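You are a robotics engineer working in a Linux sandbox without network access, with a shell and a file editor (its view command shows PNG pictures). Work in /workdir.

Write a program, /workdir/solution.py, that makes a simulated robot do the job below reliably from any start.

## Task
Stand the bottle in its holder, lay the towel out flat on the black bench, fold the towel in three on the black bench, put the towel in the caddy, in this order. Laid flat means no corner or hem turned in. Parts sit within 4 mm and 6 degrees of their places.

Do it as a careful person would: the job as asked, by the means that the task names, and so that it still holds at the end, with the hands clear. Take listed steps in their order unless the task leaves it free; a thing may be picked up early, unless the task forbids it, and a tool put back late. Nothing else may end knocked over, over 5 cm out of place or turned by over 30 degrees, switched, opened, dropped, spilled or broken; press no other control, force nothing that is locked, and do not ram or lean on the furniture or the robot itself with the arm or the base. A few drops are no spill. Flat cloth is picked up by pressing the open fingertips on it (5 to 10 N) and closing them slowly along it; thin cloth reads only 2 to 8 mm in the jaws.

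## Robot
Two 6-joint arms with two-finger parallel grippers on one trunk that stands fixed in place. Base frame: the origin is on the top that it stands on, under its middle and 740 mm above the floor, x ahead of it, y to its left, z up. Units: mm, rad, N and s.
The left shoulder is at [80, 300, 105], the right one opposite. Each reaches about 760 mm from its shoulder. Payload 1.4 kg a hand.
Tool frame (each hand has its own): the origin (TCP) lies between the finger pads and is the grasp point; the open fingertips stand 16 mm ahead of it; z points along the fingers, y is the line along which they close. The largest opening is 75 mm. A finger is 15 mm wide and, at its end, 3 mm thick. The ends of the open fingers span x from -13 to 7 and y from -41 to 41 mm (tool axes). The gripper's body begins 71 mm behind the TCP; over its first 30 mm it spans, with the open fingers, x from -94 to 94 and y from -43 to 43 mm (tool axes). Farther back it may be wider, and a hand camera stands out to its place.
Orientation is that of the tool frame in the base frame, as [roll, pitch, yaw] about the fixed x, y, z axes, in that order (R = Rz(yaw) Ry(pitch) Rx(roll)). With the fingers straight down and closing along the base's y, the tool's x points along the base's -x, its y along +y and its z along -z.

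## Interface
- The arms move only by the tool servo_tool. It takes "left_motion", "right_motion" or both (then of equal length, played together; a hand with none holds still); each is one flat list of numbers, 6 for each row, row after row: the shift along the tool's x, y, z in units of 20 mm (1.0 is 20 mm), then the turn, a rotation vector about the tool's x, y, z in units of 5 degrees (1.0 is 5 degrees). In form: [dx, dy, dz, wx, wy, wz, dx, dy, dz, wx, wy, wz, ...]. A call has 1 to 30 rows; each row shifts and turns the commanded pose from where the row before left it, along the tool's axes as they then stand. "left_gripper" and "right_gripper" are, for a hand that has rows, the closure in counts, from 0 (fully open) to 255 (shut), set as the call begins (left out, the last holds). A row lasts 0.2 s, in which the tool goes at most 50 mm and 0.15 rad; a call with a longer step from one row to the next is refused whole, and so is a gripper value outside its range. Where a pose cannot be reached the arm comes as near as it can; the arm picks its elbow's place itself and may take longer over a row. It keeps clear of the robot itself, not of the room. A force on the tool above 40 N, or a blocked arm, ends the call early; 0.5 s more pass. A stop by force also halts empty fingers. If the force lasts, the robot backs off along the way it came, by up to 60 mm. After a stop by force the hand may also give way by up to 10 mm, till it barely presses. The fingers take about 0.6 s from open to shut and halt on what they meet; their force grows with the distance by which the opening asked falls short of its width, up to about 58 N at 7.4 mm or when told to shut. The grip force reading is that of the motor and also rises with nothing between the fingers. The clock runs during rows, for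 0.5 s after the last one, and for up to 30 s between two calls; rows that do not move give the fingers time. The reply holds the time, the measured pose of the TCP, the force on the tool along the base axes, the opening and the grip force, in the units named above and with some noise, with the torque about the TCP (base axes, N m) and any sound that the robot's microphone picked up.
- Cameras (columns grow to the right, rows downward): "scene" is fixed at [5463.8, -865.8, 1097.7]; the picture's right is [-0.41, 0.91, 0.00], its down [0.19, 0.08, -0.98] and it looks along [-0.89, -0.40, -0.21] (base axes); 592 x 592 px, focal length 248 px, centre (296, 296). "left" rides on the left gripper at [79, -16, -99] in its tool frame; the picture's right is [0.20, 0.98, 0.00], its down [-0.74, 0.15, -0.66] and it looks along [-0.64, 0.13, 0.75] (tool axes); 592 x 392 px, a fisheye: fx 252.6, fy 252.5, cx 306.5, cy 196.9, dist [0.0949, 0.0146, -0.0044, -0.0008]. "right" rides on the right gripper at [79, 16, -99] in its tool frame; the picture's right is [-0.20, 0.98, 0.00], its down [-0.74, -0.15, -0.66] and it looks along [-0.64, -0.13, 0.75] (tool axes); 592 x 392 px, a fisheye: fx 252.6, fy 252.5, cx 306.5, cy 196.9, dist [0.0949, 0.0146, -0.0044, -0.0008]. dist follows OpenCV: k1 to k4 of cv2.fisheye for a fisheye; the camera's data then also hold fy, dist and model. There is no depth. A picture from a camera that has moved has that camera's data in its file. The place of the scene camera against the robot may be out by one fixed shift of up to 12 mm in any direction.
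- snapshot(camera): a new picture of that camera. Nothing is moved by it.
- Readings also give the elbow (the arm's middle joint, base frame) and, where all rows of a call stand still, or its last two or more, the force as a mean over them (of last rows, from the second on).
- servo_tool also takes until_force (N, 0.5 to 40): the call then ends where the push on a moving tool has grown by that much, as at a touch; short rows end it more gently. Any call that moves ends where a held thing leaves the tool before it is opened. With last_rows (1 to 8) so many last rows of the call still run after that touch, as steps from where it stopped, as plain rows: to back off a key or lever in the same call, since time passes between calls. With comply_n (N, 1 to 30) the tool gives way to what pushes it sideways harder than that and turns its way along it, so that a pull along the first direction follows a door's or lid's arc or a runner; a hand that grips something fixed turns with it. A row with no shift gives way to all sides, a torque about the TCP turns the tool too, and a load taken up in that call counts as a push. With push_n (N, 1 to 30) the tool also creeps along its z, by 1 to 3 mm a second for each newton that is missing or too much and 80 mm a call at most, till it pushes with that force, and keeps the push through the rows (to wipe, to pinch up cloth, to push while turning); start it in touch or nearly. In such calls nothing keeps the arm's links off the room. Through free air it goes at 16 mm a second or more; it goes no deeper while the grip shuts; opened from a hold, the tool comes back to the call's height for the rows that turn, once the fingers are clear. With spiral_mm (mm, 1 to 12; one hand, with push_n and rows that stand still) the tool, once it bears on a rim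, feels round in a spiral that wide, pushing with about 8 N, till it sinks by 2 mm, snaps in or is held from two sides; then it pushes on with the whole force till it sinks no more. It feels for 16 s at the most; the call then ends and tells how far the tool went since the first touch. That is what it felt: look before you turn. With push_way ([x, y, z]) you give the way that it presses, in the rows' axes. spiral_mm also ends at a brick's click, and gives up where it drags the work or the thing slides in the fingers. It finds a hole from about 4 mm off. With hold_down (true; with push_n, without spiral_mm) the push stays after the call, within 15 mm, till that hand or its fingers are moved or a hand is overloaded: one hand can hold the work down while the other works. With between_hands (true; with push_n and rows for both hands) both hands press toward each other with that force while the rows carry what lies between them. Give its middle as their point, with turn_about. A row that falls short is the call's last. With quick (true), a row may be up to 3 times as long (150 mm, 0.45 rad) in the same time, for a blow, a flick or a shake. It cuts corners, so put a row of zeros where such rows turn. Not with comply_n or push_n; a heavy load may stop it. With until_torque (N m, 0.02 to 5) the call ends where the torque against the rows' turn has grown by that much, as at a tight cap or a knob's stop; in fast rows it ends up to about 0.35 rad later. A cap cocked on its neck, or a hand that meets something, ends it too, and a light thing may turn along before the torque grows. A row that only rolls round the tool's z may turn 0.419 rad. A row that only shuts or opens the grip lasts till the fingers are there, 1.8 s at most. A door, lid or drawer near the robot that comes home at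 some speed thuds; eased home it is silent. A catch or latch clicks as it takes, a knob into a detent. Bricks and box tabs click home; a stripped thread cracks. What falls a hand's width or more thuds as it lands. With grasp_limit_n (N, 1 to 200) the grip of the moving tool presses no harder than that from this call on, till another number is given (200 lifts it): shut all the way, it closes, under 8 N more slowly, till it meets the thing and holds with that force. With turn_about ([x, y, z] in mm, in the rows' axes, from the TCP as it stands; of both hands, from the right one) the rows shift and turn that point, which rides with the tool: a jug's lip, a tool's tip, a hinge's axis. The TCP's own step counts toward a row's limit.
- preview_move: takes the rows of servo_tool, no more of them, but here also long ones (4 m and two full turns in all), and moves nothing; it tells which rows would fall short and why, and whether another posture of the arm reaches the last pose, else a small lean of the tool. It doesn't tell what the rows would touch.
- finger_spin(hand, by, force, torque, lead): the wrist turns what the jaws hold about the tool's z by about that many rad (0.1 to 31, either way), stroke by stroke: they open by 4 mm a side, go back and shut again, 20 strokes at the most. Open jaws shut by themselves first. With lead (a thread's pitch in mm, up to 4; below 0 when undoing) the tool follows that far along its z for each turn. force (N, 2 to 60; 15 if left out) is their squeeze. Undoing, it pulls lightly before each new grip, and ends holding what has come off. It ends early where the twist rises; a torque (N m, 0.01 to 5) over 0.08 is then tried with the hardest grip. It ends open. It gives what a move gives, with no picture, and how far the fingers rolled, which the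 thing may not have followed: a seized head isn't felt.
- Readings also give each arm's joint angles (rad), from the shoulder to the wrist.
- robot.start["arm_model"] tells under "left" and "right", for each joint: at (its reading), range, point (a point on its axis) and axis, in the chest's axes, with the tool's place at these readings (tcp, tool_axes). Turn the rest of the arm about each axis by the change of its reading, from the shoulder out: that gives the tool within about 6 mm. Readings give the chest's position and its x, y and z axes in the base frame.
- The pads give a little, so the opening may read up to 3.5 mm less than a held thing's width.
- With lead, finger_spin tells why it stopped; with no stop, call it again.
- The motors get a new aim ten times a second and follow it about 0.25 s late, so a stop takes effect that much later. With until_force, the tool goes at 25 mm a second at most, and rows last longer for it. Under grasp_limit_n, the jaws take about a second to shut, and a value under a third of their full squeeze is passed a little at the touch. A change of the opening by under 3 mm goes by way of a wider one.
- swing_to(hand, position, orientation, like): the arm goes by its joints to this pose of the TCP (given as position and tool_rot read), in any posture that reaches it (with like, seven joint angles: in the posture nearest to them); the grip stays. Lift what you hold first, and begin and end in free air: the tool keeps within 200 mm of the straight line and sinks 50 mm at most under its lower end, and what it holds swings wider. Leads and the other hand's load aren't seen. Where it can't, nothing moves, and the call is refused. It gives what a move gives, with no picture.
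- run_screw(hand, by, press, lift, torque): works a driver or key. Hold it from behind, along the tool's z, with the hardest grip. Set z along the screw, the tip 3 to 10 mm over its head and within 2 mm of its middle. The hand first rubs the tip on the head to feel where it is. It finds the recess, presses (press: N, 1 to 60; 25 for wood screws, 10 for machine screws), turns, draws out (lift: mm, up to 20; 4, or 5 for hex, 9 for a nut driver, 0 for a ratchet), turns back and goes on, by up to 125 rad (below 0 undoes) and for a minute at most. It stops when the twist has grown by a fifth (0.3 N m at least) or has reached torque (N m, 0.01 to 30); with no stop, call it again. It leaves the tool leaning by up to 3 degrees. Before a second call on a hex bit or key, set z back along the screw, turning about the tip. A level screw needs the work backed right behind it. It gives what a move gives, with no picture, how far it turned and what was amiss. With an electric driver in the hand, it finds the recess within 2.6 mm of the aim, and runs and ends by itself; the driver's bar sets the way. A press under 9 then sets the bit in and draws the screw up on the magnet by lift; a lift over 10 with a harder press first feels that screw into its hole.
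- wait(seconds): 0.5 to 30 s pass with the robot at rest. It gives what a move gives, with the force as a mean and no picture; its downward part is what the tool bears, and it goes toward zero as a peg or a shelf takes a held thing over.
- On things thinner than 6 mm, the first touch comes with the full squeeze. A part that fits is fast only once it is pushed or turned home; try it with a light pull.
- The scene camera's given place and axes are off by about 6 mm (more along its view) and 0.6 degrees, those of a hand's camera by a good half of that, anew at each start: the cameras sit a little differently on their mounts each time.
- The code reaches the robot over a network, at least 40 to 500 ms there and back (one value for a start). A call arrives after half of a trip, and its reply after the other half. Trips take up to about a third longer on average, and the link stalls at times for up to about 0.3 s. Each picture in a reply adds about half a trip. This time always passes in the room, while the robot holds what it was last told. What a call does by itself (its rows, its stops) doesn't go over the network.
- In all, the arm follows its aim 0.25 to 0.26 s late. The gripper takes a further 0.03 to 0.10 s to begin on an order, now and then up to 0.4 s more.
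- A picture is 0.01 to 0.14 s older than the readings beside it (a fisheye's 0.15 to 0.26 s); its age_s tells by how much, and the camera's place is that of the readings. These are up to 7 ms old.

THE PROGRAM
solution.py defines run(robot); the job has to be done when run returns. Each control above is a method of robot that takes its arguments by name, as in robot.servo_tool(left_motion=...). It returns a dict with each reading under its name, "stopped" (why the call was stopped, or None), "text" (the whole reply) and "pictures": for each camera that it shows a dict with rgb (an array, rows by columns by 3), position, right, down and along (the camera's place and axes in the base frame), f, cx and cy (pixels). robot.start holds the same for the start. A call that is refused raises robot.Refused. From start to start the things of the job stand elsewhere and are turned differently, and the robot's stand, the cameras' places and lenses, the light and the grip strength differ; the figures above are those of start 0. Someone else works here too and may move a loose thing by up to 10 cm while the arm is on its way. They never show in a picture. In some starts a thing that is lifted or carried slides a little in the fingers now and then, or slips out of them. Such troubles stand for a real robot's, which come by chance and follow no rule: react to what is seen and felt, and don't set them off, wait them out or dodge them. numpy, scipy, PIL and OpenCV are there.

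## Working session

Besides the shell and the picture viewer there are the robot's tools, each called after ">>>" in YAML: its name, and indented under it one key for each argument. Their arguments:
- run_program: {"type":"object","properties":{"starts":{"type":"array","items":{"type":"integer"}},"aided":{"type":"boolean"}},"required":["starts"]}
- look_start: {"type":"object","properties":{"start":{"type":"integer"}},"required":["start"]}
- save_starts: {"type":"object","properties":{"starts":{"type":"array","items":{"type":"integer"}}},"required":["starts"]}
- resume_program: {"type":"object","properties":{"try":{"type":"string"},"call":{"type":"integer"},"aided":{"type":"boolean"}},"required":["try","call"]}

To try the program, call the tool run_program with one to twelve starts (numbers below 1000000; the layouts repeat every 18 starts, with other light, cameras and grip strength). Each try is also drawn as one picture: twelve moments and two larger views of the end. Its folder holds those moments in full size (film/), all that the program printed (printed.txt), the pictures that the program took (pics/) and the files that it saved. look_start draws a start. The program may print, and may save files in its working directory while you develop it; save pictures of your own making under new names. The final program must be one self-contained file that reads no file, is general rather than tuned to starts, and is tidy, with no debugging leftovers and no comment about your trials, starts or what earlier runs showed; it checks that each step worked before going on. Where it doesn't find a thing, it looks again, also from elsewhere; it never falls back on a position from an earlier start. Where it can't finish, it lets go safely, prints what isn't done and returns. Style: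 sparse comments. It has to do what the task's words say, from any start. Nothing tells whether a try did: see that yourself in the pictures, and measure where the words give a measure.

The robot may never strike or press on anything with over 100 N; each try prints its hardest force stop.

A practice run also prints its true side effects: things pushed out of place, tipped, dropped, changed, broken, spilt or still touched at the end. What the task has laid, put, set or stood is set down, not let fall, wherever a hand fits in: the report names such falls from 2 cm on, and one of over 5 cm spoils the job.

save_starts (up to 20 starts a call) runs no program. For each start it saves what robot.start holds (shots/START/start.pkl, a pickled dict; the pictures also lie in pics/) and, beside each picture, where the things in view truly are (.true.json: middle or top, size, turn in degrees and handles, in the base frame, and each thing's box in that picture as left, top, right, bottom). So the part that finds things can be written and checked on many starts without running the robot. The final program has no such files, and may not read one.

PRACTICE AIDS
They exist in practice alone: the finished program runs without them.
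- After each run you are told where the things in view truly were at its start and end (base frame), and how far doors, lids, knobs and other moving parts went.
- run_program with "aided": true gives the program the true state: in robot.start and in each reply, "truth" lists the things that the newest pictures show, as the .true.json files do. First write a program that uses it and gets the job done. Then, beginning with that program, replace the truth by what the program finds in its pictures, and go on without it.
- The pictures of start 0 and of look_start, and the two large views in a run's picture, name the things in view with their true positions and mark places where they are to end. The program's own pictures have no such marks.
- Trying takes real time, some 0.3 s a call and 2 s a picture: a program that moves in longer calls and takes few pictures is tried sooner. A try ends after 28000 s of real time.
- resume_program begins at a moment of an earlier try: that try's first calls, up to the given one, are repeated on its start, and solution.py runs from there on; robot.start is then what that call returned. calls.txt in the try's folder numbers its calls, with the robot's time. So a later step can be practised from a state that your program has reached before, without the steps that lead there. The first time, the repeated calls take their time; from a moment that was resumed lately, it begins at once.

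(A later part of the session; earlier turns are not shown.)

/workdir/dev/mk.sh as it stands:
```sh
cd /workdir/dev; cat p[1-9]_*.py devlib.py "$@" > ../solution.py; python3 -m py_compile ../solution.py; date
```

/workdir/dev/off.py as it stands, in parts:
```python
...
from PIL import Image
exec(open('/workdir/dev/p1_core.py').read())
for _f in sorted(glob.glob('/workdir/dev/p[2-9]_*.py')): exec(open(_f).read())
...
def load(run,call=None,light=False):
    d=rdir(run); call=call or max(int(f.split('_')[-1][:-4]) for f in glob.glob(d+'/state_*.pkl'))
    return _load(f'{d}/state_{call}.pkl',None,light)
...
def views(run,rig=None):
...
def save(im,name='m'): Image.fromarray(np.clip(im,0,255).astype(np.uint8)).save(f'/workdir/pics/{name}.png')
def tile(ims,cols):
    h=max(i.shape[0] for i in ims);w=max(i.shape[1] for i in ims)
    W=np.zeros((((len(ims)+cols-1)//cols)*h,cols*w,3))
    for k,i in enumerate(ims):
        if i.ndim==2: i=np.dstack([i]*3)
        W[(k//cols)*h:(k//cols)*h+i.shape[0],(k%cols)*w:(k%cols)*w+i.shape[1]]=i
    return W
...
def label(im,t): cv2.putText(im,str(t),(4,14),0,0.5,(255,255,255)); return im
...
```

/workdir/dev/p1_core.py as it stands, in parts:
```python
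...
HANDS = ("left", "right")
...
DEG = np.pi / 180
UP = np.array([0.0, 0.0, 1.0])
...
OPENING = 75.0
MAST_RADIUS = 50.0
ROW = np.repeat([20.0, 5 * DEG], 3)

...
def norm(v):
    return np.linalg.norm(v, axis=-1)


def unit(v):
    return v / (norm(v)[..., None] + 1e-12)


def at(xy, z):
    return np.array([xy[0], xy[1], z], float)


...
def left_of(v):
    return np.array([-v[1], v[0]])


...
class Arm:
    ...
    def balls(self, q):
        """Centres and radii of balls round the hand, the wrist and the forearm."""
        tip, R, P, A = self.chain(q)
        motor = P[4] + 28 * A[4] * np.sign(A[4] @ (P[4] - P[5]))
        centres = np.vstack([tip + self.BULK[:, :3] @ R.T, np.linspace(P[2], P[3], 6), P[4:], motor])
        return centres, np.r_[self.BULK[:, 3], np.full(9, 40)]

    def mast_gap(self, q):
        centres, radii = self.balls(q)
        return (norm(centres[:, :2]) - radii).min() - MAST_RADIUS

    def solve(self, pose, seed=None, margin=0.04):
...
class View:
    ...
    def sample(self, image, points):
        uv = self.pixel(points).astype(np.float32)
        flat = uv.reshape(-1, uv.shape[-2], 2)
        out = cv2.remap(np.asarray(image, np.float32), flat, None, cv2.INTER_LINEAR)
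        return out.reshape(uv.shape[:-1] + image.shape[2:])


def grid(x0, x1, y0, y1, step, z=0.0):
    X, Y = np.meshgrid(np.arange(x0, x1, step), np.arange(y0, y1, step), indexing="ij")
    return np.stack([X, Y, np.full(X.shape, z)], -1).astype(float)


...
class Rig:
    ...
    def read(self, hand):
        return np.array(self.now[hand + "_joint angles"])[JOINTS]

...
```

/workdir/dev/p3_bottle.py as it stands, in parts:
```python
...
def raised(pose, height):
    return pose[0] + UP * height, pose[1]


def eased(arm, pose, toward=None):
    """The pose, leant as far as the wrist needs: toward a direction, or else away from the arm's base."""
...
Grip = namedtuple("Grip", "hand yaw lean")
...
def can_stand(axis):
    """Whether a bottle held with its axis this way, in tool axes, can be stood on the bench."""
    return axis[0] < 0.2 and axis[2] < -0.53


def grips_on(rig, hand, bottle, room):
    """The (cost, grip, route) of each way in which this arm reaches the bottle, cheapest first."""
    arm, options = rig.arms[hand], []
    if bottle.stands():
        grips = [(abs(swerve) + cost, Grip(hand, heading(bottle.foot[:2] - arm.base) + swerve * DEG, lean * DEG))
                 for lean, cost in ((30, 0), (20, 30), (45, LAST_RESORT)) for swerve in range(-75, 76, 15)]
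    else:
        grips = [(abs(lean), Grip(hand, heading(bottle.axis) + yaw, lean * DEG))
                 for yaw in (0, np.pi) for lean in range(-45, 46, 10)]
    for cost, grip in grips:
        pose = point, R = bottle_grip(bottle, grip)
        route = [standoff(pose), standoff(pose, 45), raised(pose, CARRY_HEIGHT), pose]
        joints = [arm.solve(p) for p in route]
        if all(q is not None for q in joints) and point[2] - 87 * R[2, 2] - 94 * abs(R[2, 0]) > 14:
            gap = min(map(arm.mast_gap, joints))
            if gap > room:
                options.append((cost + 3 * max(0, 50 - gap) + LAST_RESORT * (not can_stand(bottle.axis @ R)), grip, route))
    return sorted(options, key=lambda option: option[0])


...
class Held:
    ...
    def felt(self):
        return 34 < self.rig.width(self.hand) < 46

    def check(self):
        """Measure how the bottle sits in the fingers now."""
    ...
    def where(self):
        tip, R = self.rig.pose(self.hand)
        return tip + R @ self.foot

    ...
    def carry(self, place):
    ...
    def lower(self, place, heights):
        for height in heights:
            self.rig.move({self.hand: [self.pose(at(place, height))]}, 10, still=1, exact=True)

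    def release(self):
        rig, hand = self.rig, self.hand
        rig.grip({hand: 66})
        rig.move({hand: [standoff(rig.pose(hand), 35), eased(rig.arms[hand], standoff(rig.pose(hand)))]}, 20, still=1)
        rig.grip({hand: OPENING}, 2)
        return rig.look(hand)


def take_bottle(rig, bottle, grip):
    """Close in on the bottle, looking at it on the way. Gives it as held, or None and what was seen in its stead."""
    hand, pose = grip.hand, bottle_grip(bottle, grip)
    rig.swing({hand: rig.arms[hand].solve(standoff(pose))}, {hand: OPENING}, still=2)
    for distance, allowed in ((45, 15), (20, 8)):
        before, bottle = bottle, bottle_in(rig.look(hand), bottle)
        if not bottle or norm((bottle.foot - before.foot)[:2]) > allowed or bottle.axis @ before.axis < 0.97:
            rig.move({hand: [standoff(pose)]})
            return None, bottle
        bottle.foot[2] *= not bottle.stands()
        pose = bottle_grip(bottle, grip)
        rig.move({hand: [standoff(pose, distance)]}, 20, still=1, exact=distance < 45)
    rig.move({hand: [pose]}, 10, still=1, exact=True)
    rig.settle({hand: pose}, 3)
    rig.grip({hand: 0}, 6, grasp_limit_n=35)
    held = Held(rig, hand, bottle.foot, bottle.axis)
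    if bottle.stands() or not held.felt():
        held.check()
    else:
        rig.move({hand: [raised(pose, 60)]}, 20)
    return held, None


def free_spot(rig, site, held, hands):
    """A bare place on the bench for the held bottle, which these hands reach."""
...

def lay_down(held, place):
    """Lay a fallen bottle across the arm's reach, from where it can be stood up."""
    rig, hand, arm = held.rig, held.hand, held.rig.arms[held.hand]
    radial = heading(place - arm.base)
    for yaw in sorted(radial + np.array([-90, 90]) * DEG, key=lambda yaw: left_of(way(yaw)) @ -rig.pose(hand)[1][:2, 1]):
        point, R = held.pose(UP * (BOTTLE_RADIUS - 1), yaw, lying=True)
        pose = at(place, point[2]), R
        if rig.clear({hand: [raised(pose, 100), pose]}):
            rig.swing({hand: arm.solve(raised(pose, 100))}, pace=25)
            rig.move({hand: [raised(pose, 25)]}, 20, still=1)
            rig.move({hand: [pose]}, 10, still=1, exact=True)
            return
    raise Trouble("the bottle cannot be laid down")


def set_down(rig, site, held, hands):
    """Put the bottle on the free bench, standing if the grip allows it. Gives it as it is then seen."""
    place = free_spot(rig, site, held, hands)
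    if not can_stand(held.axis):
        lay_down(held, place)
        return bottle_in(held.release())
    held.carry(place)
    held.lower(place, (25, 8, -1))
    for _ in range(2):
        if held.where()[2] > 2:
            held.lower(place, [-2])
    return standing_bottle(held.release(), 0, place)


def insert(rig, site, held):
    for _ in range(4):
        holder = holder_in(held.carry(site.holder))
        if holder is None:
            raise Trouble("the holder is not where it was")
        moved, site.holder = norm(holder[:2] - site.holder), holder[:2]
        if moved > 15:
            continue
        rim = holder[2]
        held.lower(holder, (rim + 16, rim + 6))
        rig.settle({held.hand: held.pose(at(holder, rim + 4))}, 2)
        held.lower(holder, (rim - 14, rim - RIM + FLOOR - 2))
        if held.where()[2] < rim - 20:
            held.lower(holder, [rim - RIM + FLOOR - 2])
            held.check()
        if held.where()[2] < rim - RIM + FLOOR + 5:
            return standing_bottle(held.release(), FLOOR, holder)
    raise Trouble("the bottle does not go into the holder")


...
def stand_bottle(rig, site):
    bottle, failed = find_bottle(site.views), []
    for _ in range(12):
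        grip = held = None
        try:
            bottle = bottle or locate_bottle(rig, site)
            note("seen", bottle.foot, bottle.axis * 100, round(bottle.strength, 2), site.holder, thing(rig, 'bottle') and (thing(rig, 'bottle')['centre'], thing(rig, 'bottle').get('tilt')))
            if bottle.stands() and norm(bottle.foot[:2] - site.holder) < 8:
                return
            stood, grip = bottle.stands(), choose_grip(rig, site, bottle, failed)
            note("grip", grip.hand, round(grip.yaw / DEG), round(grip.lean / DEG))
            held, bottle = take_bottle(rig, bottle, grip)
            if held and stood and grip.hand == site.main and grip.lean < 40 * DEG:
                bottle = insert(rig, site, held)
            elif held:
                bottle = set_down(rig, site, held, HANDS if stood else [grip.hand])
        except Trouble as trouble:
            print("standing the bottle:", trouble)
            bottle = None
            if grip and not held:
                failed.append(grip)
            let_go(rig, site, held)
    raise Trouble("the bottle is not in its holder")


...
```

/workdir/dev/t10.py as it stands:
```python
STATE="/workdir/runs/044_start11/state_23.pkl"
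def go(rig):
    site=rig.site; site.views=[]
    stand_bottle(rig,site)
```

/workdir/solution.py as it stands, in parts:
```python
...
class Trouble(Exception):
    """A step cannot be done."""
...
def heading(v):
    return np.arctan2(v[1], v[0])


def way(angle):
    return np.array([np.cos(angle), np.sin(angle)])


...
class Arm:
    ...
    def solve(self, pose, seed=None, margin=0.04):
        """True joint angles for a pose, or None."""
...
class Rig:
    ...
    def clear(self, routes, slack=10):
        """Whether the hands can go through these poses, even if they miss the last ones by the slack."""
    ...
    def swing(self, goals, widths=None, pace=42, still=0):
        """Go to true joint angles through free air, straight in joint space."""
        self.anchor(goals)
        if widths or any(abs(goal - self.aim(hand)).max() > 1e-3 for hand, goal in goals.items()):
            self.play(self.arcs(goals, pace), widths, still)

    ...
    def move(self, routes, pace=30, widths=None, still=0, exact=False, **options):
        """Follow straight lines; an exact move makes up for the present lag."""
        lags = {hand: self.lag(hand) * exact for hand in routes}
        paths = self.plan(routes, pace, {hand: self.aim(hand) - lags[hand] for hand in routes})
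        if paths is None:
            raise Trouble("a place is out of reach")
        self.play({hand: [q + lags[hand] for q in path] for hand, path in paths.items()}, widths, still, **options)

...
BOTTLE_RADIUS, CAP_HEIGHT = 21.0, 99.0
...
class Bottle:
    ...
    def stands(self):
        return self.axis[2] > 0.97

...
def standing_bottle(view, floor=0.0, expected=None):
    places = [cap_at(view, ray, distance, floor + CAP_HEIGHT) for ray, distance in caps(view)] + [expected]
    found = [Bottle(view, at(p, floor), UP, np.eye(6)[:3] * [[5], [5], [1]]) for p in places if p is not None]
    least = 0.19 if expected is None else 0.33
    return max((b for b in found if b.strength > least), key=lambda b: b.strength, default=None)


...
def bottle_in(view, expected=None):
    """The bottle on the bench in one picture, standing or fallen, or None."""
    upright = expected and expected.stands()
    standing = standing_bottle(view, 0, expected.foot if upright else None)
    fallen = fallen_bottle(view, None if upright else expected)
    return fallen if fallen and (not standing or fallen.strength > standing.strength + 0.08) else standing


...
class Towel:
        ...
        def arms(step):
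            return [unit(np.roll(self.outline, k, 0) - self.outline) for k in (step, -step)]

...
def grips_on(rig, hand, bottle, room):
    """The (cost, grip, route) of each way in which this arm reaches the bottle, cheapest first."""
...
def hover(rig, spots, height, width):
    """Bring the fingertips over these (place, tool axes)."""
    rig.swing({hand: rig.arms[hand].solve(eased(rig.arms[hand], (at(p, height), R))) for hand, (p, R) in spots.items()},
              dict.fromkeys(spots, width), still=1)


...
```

View /workdir/pics/m.png

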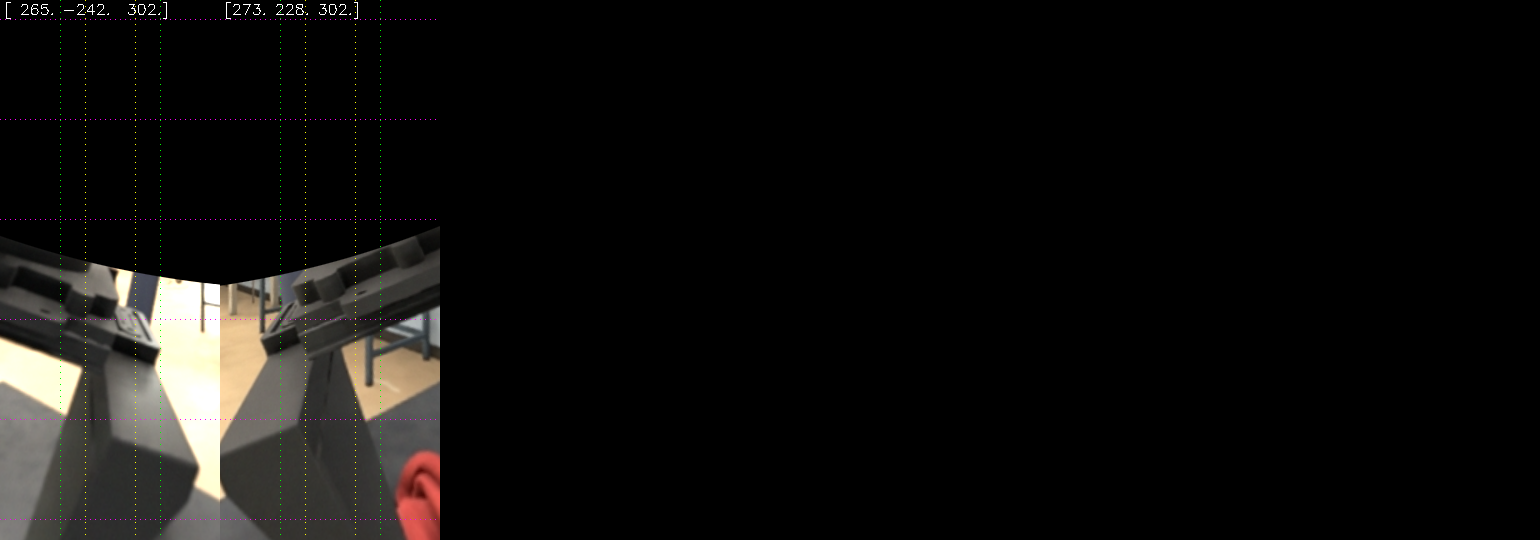

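```bash
cd /workdir/dev; cat > q.py <<'EOF'
from off import *
ims=[]; C=[]
for run in ('054_start5','054_start3','054_start1'):
  for v in views(run):
    pts=np.array([[[0,0,z] for z in range(0,400,20)]],float)
    C.append(((v.sample(v.free,pts)>0.9).sum(),len(C),v))
for n,_,v in sorted(C,key=lambda c:-c[0])[:21:3]:
    s=left_of(unit(-v.eye[:2])); G=grid(-20,420,-110,110,1.0)[...,:2]
    P=G[...,:1]*UP+G[...,1:]*at(s,0); im=np.ascontiguousarray((v.sample(v.rgb,P)*1.5)[::-1].clip(0,255).astype(np.uint8))
    for r,col in ((50,(0,255,0)),(25,(255,255,0))):
        for k in (-1,1): im[::6,110+k*r]=col
    for z in range(0,401,100): im[419-z,::5]=(255,0,255)
    ims.append(label(im,v.eye.round()))
save(tile(ims[:7],7))
EOF
python3 q.py
```

```text
(no output)
```

View /workdir/pics/m.png

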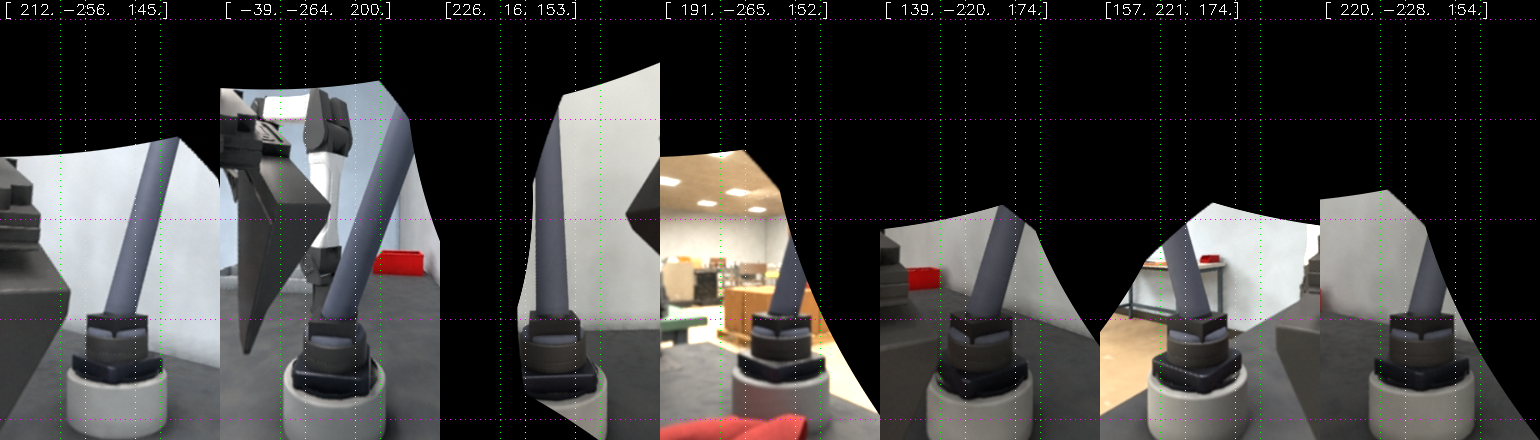

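```bash
cd /workdir/dev; python3 - <<'EOF'
p='p1_core.py'; s=open(p).read()
s=s.replace('''        centres, radii = self.balls(q)
        return (norm(centres[:, :2]) - radii).min() - MAST_RADIUS
''','''        """Room left to the mast: a thick foot, then a pole that leans back."""
        centres, radii = self.balls(q)
        above = np.maximum(0, centres[:, 2] - radii - 105)
        return (np.hypot(centres[:, 0] + 0.3 * above, centres[:, 1]) - radii - np.interp(above, [0, 20], [50, 30])).min()
''').replace("MAST_RADIUS = 50.0\n","")
open(p,'w').write(s)
EOF
grep -n MAST_RADIUS p*.py; cat > q.py <<'EOF'
from off import *
rig=load('044_start11',23)
b=[x for x in map(bottle_in,views('056_start11',rig)[:6]) if x][0]
for h in HANDS: print(h,[(round(c),round(g.yaw/DEG),round(g.lean/DEG)) for c,g,r in grips_on(rig,h,b,5)])
b.axis=UP
for f in ((43,-79),(22,-75),(78,-136),(117,-149),(67,-99),(25,-136),(76,-57)):
    b.foot=at(f,0)
    for h,room in (('left',35),('right',5)): print(f,h,[(round(c),round(g.yaw/DEG),round(g.lean/DEG)) for c,g,r in grips_on(rig,h,b,room)][:5])
EOF
python3 q.py; sh mk.sh t10.py; sed -i 's/    for _ in range(12):$/    for _ in range(5):/' ../solution.py
```

```text
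left []
right [(1133, 109, 35), (1147, 109, 45)]
(43, -79) left []
(43, -79) right [(78, 109, 30), (86, 124, 30), (94, 94, 30), (132, 139, 30), (140, 79, 30)]
(22, -75) left []
(22, -75) right [(107, 115, 30), (110, 100, 30), (153, 130, 30), (1095, 100, 45), (1113, 115, 45)]
(78, -136) left []
(78, -136) right [(0, 84, 30), (15, 69, 30), (15, 99, 30), (30, 54, 30), (30, 114, 30)]
(117, -149) left [(45, -98, 20), (47, -98, 30), (49, -128, 30), (57, -113, 30), (60, -143, 30)]
(117, -149) right [(0, 69, 30), (15, 54, 30), (15, 84, 30), (30, 39, 30), (30, 99, 30)]
(67, -99) left []
(67, -99) right [(21, 103, 30), (30, 118, 30), (36, 88, 30), (45, 133, 30), (46, 103, 20)]
(25, -136) left []
(25, -136) right [(0, 102, 30), (15, 87, 30), (15, 117, 30), (30, 72, 30), (30, 132, 30)]
(76, -57) left []
(76, -57) right [(96, 146, 30), (100, 131, 30), (116, 116, 30), (121, 146, 20), (125, 131, 20)]
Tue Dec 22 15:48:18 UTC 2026
```

>>> resume_program:
  try: "044_start11"
  call: 196
  aided: true

```text
start 11: the program ran to its end; ended at 584 s after 89 calls; force stops 0; side effects: none; picture: runs/058_start11/film.png
truly, at the start (base frame, mm): towel middle [300.0, 84.0, 14.0], its own corners [[340.0, 62.0, 1.0], [380.0, 117.0, 1.0], [195.0, 112.0, 1.0], [205.0, -46.0, 1.0]], 36% lying open; black bench top [125.0, 300.0, 0.0], turned 90.0 degrees; caddy top [265.0, 600.0, 4.0], turned 90.0 degrees; caddy middle [265.0, 630.0, 21.0], turned 90.0 degrees
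truly, at the end (base frame, mm): lens cleaner bottle middle [284.0, -126.0, 21.0], turned -139.0 degrees; towel middle [300.0, 84.0, 14.0], its own corners [[340.0, 62.0, 1.0], [380.0, 117.0, 1.0], [195.0, 112.0, 1.0], [205.0, -46.0, 1.0]], 36% lying open; black bench top [125.0, 300.0, 0.0], turned 90.0 degrees; caddy top [265.0, 600.0, 4.0], turned 90.0 degrees; caddy middle [265.0, 630.0, 21.0], turned 90.0 degrees
standing the bottle: a move was stopped (out of reach)
standing the bottle: a move was stopped (stopped in row 4 (right hand): the held thing left the tool; the commanded pose is now the measured one)
standing the bottle: the bottle cannot be laid down
letting go: the bottle cannot be laid down
letting go: the bottle cannot be laid down
standing the bottle: the bottle cannot be laid down
letting go: the bottle cannot be laid down
letting go: the bottle cannot be laid down
TROUBLE the bottle is not in its holder
```

```bash
cd /workdir/dev; cat ../runs/058_start11/notes.txt | cut -c1-220
```

```text
#1007 t=443.4 seen [  26.1 -114.5   19.2] [-24.2  70.5  66.6] 0.58 [281.5 713.6] ([22.0, -75.0, 49.0], 50)
#1010 t=448.0 grip right 109 45
#1013 t=451.9    [short] right hand out of reach, approached as far as the arm can: row 2 (row 2: the arm would meet the robot's body; short by 4.0 mm and 0.0 rad)
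#1015 t=455.1    [short] right hand out of reach, approached as far as the arm can: row 1 (row 1: the arm would meet the robot's body; short by 20.0 mm and 0.0 rad)
#1023 t=473.0 seen [  25.7 -114.5   19.2] [-23.6  70.6  66.8] 0.58 [281.5 713.6] ([22.0, -75.0, 49.0], 50)
#1026 t=477.5 grip right 109 35
#1042 t=501.4 seen [ 314.1 -154.8   22.4] [-67.1  74.2  -0. ] 0.76 [281.5 713.6] ([288.0, -118.0, 21.0], 90)
#1043 t=501.4 grip right 132 -35
#1051 t=511.8    [stopped] stopped in row 4 (right hand): the held thing left the tool; the commanded pose is now the measured one
#1057 t=526.8 seen [ 309.1 -161.7   22.4] [-65.9  75.2   0.1] 0.52 [281.5 713.6] ([284.0, -123.0, 21.0], 90)
#1059 t=531.3 grip left 311 15
#1074 t=557.3 seen [ 310.3 -163.8   22.3] [-66.1  75.1   0.1] 0.52 [281.5 713.6] ([285.0, -126.0, 21.0], 90)
#1076 t=561.9 grip left 311 15
#1088 t=584.0 Traceback (most recent call last):
  File "solution.py", line 2027, in run
    try: go(rig)
         ~~^^^^^
  File "solution.py", line 2036, in go
    stand_bottle(rig,site)
    ~~~~~~~~~~~~^^^^^^^^^^
  File "solution.py", line 1304, in stand_bottle
    raise Trouble("the bottle is not in its holder")
<run_path>.Trouble: the bottle is not in its holder

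#1088 t=584.0 MARK end
#1088 t=584.0 real time in calls 251
```

```bash
cd /workdir/dev; python3 - <<'EOF'
p='p3_bottle.py'; s=open(p).read()
s=s.replace('''    if bottle.stands() or not held.felt():
        held.check()
    else:
        rig.move({hand: [raised(pose, 60)]}, 20)
''','''    if bottle.stands() or not held.felt():
        held.check()
''')
s=s.replace('''    def release(self):
''','''    def hover(self, height):
        """Go straight up or down till the bottle's lowest point is at this height."""
        rig, pose = self.rig, self.rig.pose(self.hand)
        upright = pose[1][2] @ self.axis
        lowest = self.where()[2] + min(0, CAP_HEIGHT * upright) - BOTTLE_RADIUS * np.sqrt(max(0, 1 - upright ** 2))
        rig.move({self.hand: [eased(rig.arms[self.hand], raised(pose, height - lowest))]}, 15, still=1, exact=True)

    def release(self):
''')
a=s.index("def lay_down"); b=s.index("def insert")
s=s[:a]+'''def lay_down(held, place):
    """Lay a fallen bottle across the arm's reach, from where it can be stood up."""
    rig, hand, arm = held.rig, held.hand, held.rig.arms[held.hand]
    radial = heading(place - arm.base)
    for yaw in sorted(radial + np.array([-90, 90]) * DEG, key=lambda yaw: left_of(way(yaw)) @ -rig.pose(hand)[1][:2, 1]):
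        R = held.pose(0, yaw, lying=True)[1]
        route = [eased(arm, (at(place, z), R)) for z in (100, 30)]
        if rig.clear({hand: route}):
            rig.swing({hand: arm.solve(route[0])}, pace=25)
            rig.move({hand: route[1:]}, 20, still=1)
            return held.hover(-1)
    raise Trouble("the bottle cannot be laid down")


def set_down(rig, site, held, hands):
    """Put the bottle on the free bench, standing if the grip allows it. Gives it as it is then seen."""
    place = free_spot(rig, site, held, hands)
    if rig.pose(held.hand)[1][2] @ held.axis < 0.9:
        held.hover(55)
    if not can_stand(held.axis):
        lay_down(held, place)
        return bottle_in(held.release())
    held.carry(place)
    held.lower(place, (25, 8, -1))
    for _ in range(2):
        if held.where()[2] > 2:
            held.lower(place, [-2])
    return standing_bottle(held.release(), 0, place)


'''+s[b:]
s=s.replace('''    for _ in range(2):
        try:
            if held and held.felt():
                set_down(rig, site, held, [held.hand])
''','''    for last in (False, True):
        try:
            if held and held.felt() and last:
                held.hover(0)
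            elif held and held.felt():
                set_down(rig, site, held, [held.hand])
''')
s=s.replace("        grips = [(abs(lean), Grip(hand, heading(bottle.axis)","        grips = [(2 * abs(lean), Grip(hand, heading(bottle.axis)")
open(p,'w').write(s)
EOF
cat > t10.py <<'EOF'
STATE="/workdir/runs/044_start11/state_23.pkl"
def go(rig):
    site=rig.site; site.views=[]
    stand_bottle(rig,site)
EOF
sh mk.sh t10.py; sed -i 's/    for _ in range(12):$/    for _ in range(7):/' ../solution.py
```

```text
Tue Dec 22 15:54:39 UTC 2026
```

>>> resume_program:
  try: "044_start11"
  call: 196
  aided: true

```text
start 11: the program ran to its end; ended at 659 s after 125 calls; force stops 0; side effects: none; picture: runs/059_start11/film.png
truly, at the start (base frame, mm): towel middle [300.0, 84.0, 14.0], its own corners [[340.0, 62.0, 1.0], [380.0, 117.0, 1.0], [195.0, 112.0, 1.0], [205.0, -46.0, 1.0]], 36% lying open; black bench top [125.0, 300.0, 0.0], turned 90.0 degrees; caddy top [265.0, 600.0, 4.0], turned 90.0 degrees; caddy middle [265.0, 630.0, 21.0], turned 90.0 degrees
truly, at the end (base frame, mm): lens cleaner bottle middle [283.0, -103.0, 21.0], turned -139.0 degrees; towel middle [300.0, 84.0, 14.0], its own corners [[340.0, 62.0, 1.0], [380.0, 117.0, 1.0], [195.0, 112.0, 1.0], [205.0, -46.0, 1.0]], 36% lying open; black bench top [125.0, 300.0, 0.0], turned 90.0 degrees; caddy top [265.0, 600.0, 4.0], turned 90.0 degrees; caddy middle [265.0, 630.0, 21.0], turned 90.0 degrees
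standing the bottle: a move was stopped (out of reach)
standing the bottle: a place is out of reach
letting go: a place is out of reach
standing the bottle: a place is out of reach
letting go: a place is out of reach
standing the bottle: a place is out of reach
letting go: a place is out of reach
standing the bottle: a place is out of reach
letting go: a place is out of reach
standing the bottle: a place is out of reach
letting go: a place is out of reach
TROUBLE the bottle is not in its holder
```

```bash
cd /workdir/dev; cat ../runs/059_start11/notes.txt | cut -c1-220
```

```text
#1007 t=443.6 seen [  25.4 -114.2   19. ] [-24.1  70.3  66.8] 0.58 [281.5 713.6] ([22.0, -75.0, 49.0], 50)
#1010 t=448.0 grip right 109 45
#1013 t=452.0    [short] right hand out of reach, approached as far as the arm can: row 2 (row 2: the arm would meet the robot's body; short by 6.0 mm and 0.0 rad)
#1015 t=455.2    [short] right hand out of reach, approached as far as the arm can: row 1 (row 1: the arm would meet the robot's body; short by 19.0 mm and 0.0 rad)
#1023 t=472.9 seen [  25.7 -115.    19.2] [-24.   71.   66.2] 0.58 [281.5 713.6] ([22.0, -75.0, 49.0], 50)
#1026 t=477.3 grip right 109 35
#1042 t=500.9 seen [ 305.9 -149.8   23.9] [-67.4  73.8  -0.2] 0.74 [281.5 713.6] ([279.0, -111.0, 21.0], 90)
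#1043 t=500.9 grip right 132 -35
#1058 t=528.1 seen [ 305.5 -147.5   22.7] [-66.2  74.9   0. ] 0.53 [281.5 713.6] ([280.0, -110.0, 21.0], 90)
#1060 t=531.8 grip right 131 -35
#1075 t=561.6 seen [ 306.5 -144.6   22.7] [-66.2  75.    0. ] 0.52 [281.5 713.6] ([281.0, -108.0, 21.0], 90)
#1077 t=565.4 grip right 131 -35
#1092 t=595.1 seen [ 305.  -145.4   22.4] [-66.3  74.8   0.3] 0.52 [281.5 713.6] ([280.0, -108.0, 21.0], 90)
#1094 t=599.1 grip right 132 -35
#1109 t=628.8 seen [ 306.5 -141.9   22.4] [-66.4  74.8   0.2] 0.53 [281.5 713.6] ([282.0, -104.0, 21.0], 90)
#1111 t=632.8 grip right 132 -35
#1124 t=659.4 Traceback (most recent call last):
  File "solution.py", line 2035, in run
    try: go(rig)
         ~~^^^^^
  File "solution.py", line 2044, in go
    stand_bottle(rig,site)
    ~~~~~~~~~~~~^^^^^^^^^^
  File "solution.py", line 1310, in stand_bottle
    raise Trouble("the bottle is not in its holder")
<run_path>.Trouble: the bottle is not in its holder

#1124 t=659.4 MARK end
#1124 t=659.4 real time in calls 375
```

```bash
cd /workdir/dev; ls; wc -l p*.py; cat mk.sh; cat t8.py; cat t10.py; cat devlib.py
```

```text
acts.sh
ana.py
ana2.py
ana3.py
ana4.py
ana5.py
ba.py
bay.py
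cam.py
chk.py
cv.py
cz.pkl
cz.py
design.py
devlib.py
exp.py
geo.py
geo2.py
geo3.py
kin.py
last.sh
mk.sh
mont.py
mot.py
nt.sh
off.py
old_p4.txt
ov.py
p1_core.py
p2_sight.py
p2_towel.py
p3_bottle.py
p4_cloth.py
p5_flat.py
p6_fold.py
p7_run.py
q.py
s1.py
s2.py
s3.py
s4.py
s5.py
s6.py
s7.py
s8.py
seq.py
sq.py
stiff.py
t1.py
t10.py
t2.py
t3.py
t4.py
t5.py
t6.py
t7.py
t8.py
t9.py
td.py
view_search.py
ws.py
  567 p1_core.py
  257 p2_sight.py
  160 p2_towel.py
  359 p3_bottle.py
  181 p4_cloth.py
  204 p5_flat.py
  212 p6_fold.py
   25 p7_run.py
 1965 total
cd /workdir/dev; cat p[1-9]_*.py devlib.py "$@" > ../solution.py; python3 -m py_compile ../solution.py; date
def go(rig):
    done=0
    if rig.stage is None:
        rig.site=Site(rig); mark(rig,'surveyed')
    site=rig.site
    if rig.stage in ('look','caddy','bay'):
        site.towel=Towel(site.views); done=1
        if rig.stage!='look' or folded(site.towel,2): done=3
        elif folded(site.towel,1): fold(rig,site,2); done=3
    do_job(rig,site,done)
    note("ACT DONE")
STATE="/workdir/runs/044_start11/state_23.pkl"
def go(rig):
    site=rig.site; site.views=[]
    stand_bottle(rig,site)


import pickle, time, os, traceback, gzip
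np.set_printoptions(precision=1,suppress=True,linewidth=170)
RIG=[]
def note(*a):
    print(f'#{RIG[0].robot.n()} t={RIG[0].now["clock"]}',*a,file=open('notes.txt','a'))
class Spy:
    def __init__(s,robot,offset=0):
        s._r=robot; s.start=robot.start; s.Refused=robot.Refused; s.log=[('start',{},robot.start)]; s.offset=offset
    def n(s): return len(s.log)-1+s.offset
    def __getattr__(s,name):
        def f(**kw):
            t=time.time(); r=getattr(s._r,name)(**kw); r['_real']=time.time()-t; r['_sent']=dict(RIG[0].sent) if RIG else None; s.log.append((name,kw,r))
            if r.get('stopped'): note('   [stopped]',r['stopped'])
            for l in r.get('text','').split('\n') if name!='preview_move' else ():
                if 'out of reach' in l: note('   [short]',l)
            return r
        return f
def thing(rig,name,key='centre'):
    for _,_,r in rig.robot.log[::-1]:
        for t in r.get('truth') or []:
            if name in t['name'] and key in t: return t
def show(rig,h,tag=''):
    p,R=rig.pose(h); print(f'#{rig.robot.n()} t={rig.now["clock"]} {tag} {h} tip',p,'z',(R[:,2]*100),'F',rig.force(h),'w',rig.width(h),rig.now[h+'_gripper_force'])
def tw(rig,tag=''):
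    t=thing(rig,'towel')
    if t: note(tag,'TOWEL',np.array(t['own_corners']).astype(int).tolist(),'open',t['lies_open'],'top',t['top_z'])
    return t
class _P(pickle.Pickler):
    def persistent_id(s,o):
        if isinstance(o,Spy): return 'SPY'
        if isinstance(o,type) and globals().get(o.__name__) is o: return o.__name__
        if isinstance(o,np.ndarray) and o.shape==GRAIN.shape[:2] or isinstance(o,Towel): return 'NONE'
def _load(path,spy,light=False):
    class U(pickle.Unpickler):
        def persistent_load(s,k): return spy if k=='SPY' else None if k=='NONE' else globals()[k]
    rig=U(open(path,'rb')).load()
    if 'aim' in rig.__dict__:
        aim=rig.__dict__.pop('aim'); rig.sent={h:aim[h]-(rig.arms[h].error(aim[h])-rig.arms[h].errors[:6]) for h in HANDS}
    for v in (rig.calibration.views if rig.calibration else [])+list(getattr(getattr(rig,'site',None),'views',[])):
        if 'rgb' in v.__dict__: v.raw=v.__dict__.pop('rgb')
    if not hasattr(rig,'laden'): rig.laden=set()
    if hasattr(rig,'site'): rig.site.home=np.array([min(rig.site.front - TOWEL / 2 - 6, 305), 0])
    old=not hasattr(rig.arms['left'],'tint')
    for a in rig.arms.values() if old else (): a.tint=np.ones(3,np.float32)
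    if rig.calibration and not light:
        rig.calibration.grains=[bench_grain(v) for v in rig.calibration.views]
        if old: balance(rig)
    return rig
def mark(rig,tag=''):
    note('MARK',tag)
    _P(open(f'state_{rig.robot.n()}.pkl','wb'),4).dump(rig)
def run(robot):
    if 'STATE' in globals():
        spy=Spy(robot,1000); rig=_load(STATE,spy); rig.stage='any'; rig.now=spy.wait(seconds=0.5) if 0 else robot.wait(seconds=0.5); rig.sent={h:rig.read(h) for h in HANDS}; rig.adrift=set(HANDS)
    elif robot.start.get('clock',0)>0:
        import glob,re
        best=None
        for f in sorted(glob.glob('/workdir/runs/*/notes.txt'))[::-1]:
            for m in re.finditer(r'#(\d+) t=([\d.]+) MARK (\w*)',open(f).read()):
                if abs(float(m[2])-robot.start["clock"])<4 and best is None:
                    spy=Spy(robot,int(m[1])); rig=_load(os.path.dirname(f)+f'/state_{m[1]}.pkl',spy)
                    if 'left_position' not in robot.start or all(abs(np.array(rig.now[h+'_joint angles'])-robot.start[h+'_joint angles']).max()<0.01 for h in HANDS): best=f,m[1],m[3]
        if best is None: print("NO STATE",robot.start["clock"],list(robot.start),robot.start.get("left_joint angles")); return
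        if 'left_position' in robot.start: rig.now=robot.start
        rig.stage=best[2]; print('from',best[0].split('/')[3],*best[1:],file=open('notes.txt','a'))
    else: spy=Spy(robot); rig=Rig(spy); rig.stage=None
    RIG.append(rig)
    try: go(rig)
    except Trouble as t: print('TROUBLE',t); note(traceback.format_exc())
    except Exception: print(traceback.format_exc()[-600:])
    finally:
        pickle.dump(spy.log,open('log.pkl','wb')); mark(rig,'end')
        note('real time in calls',round(sum(r.get('_real',0) for _,_,r in spy.log)))
```

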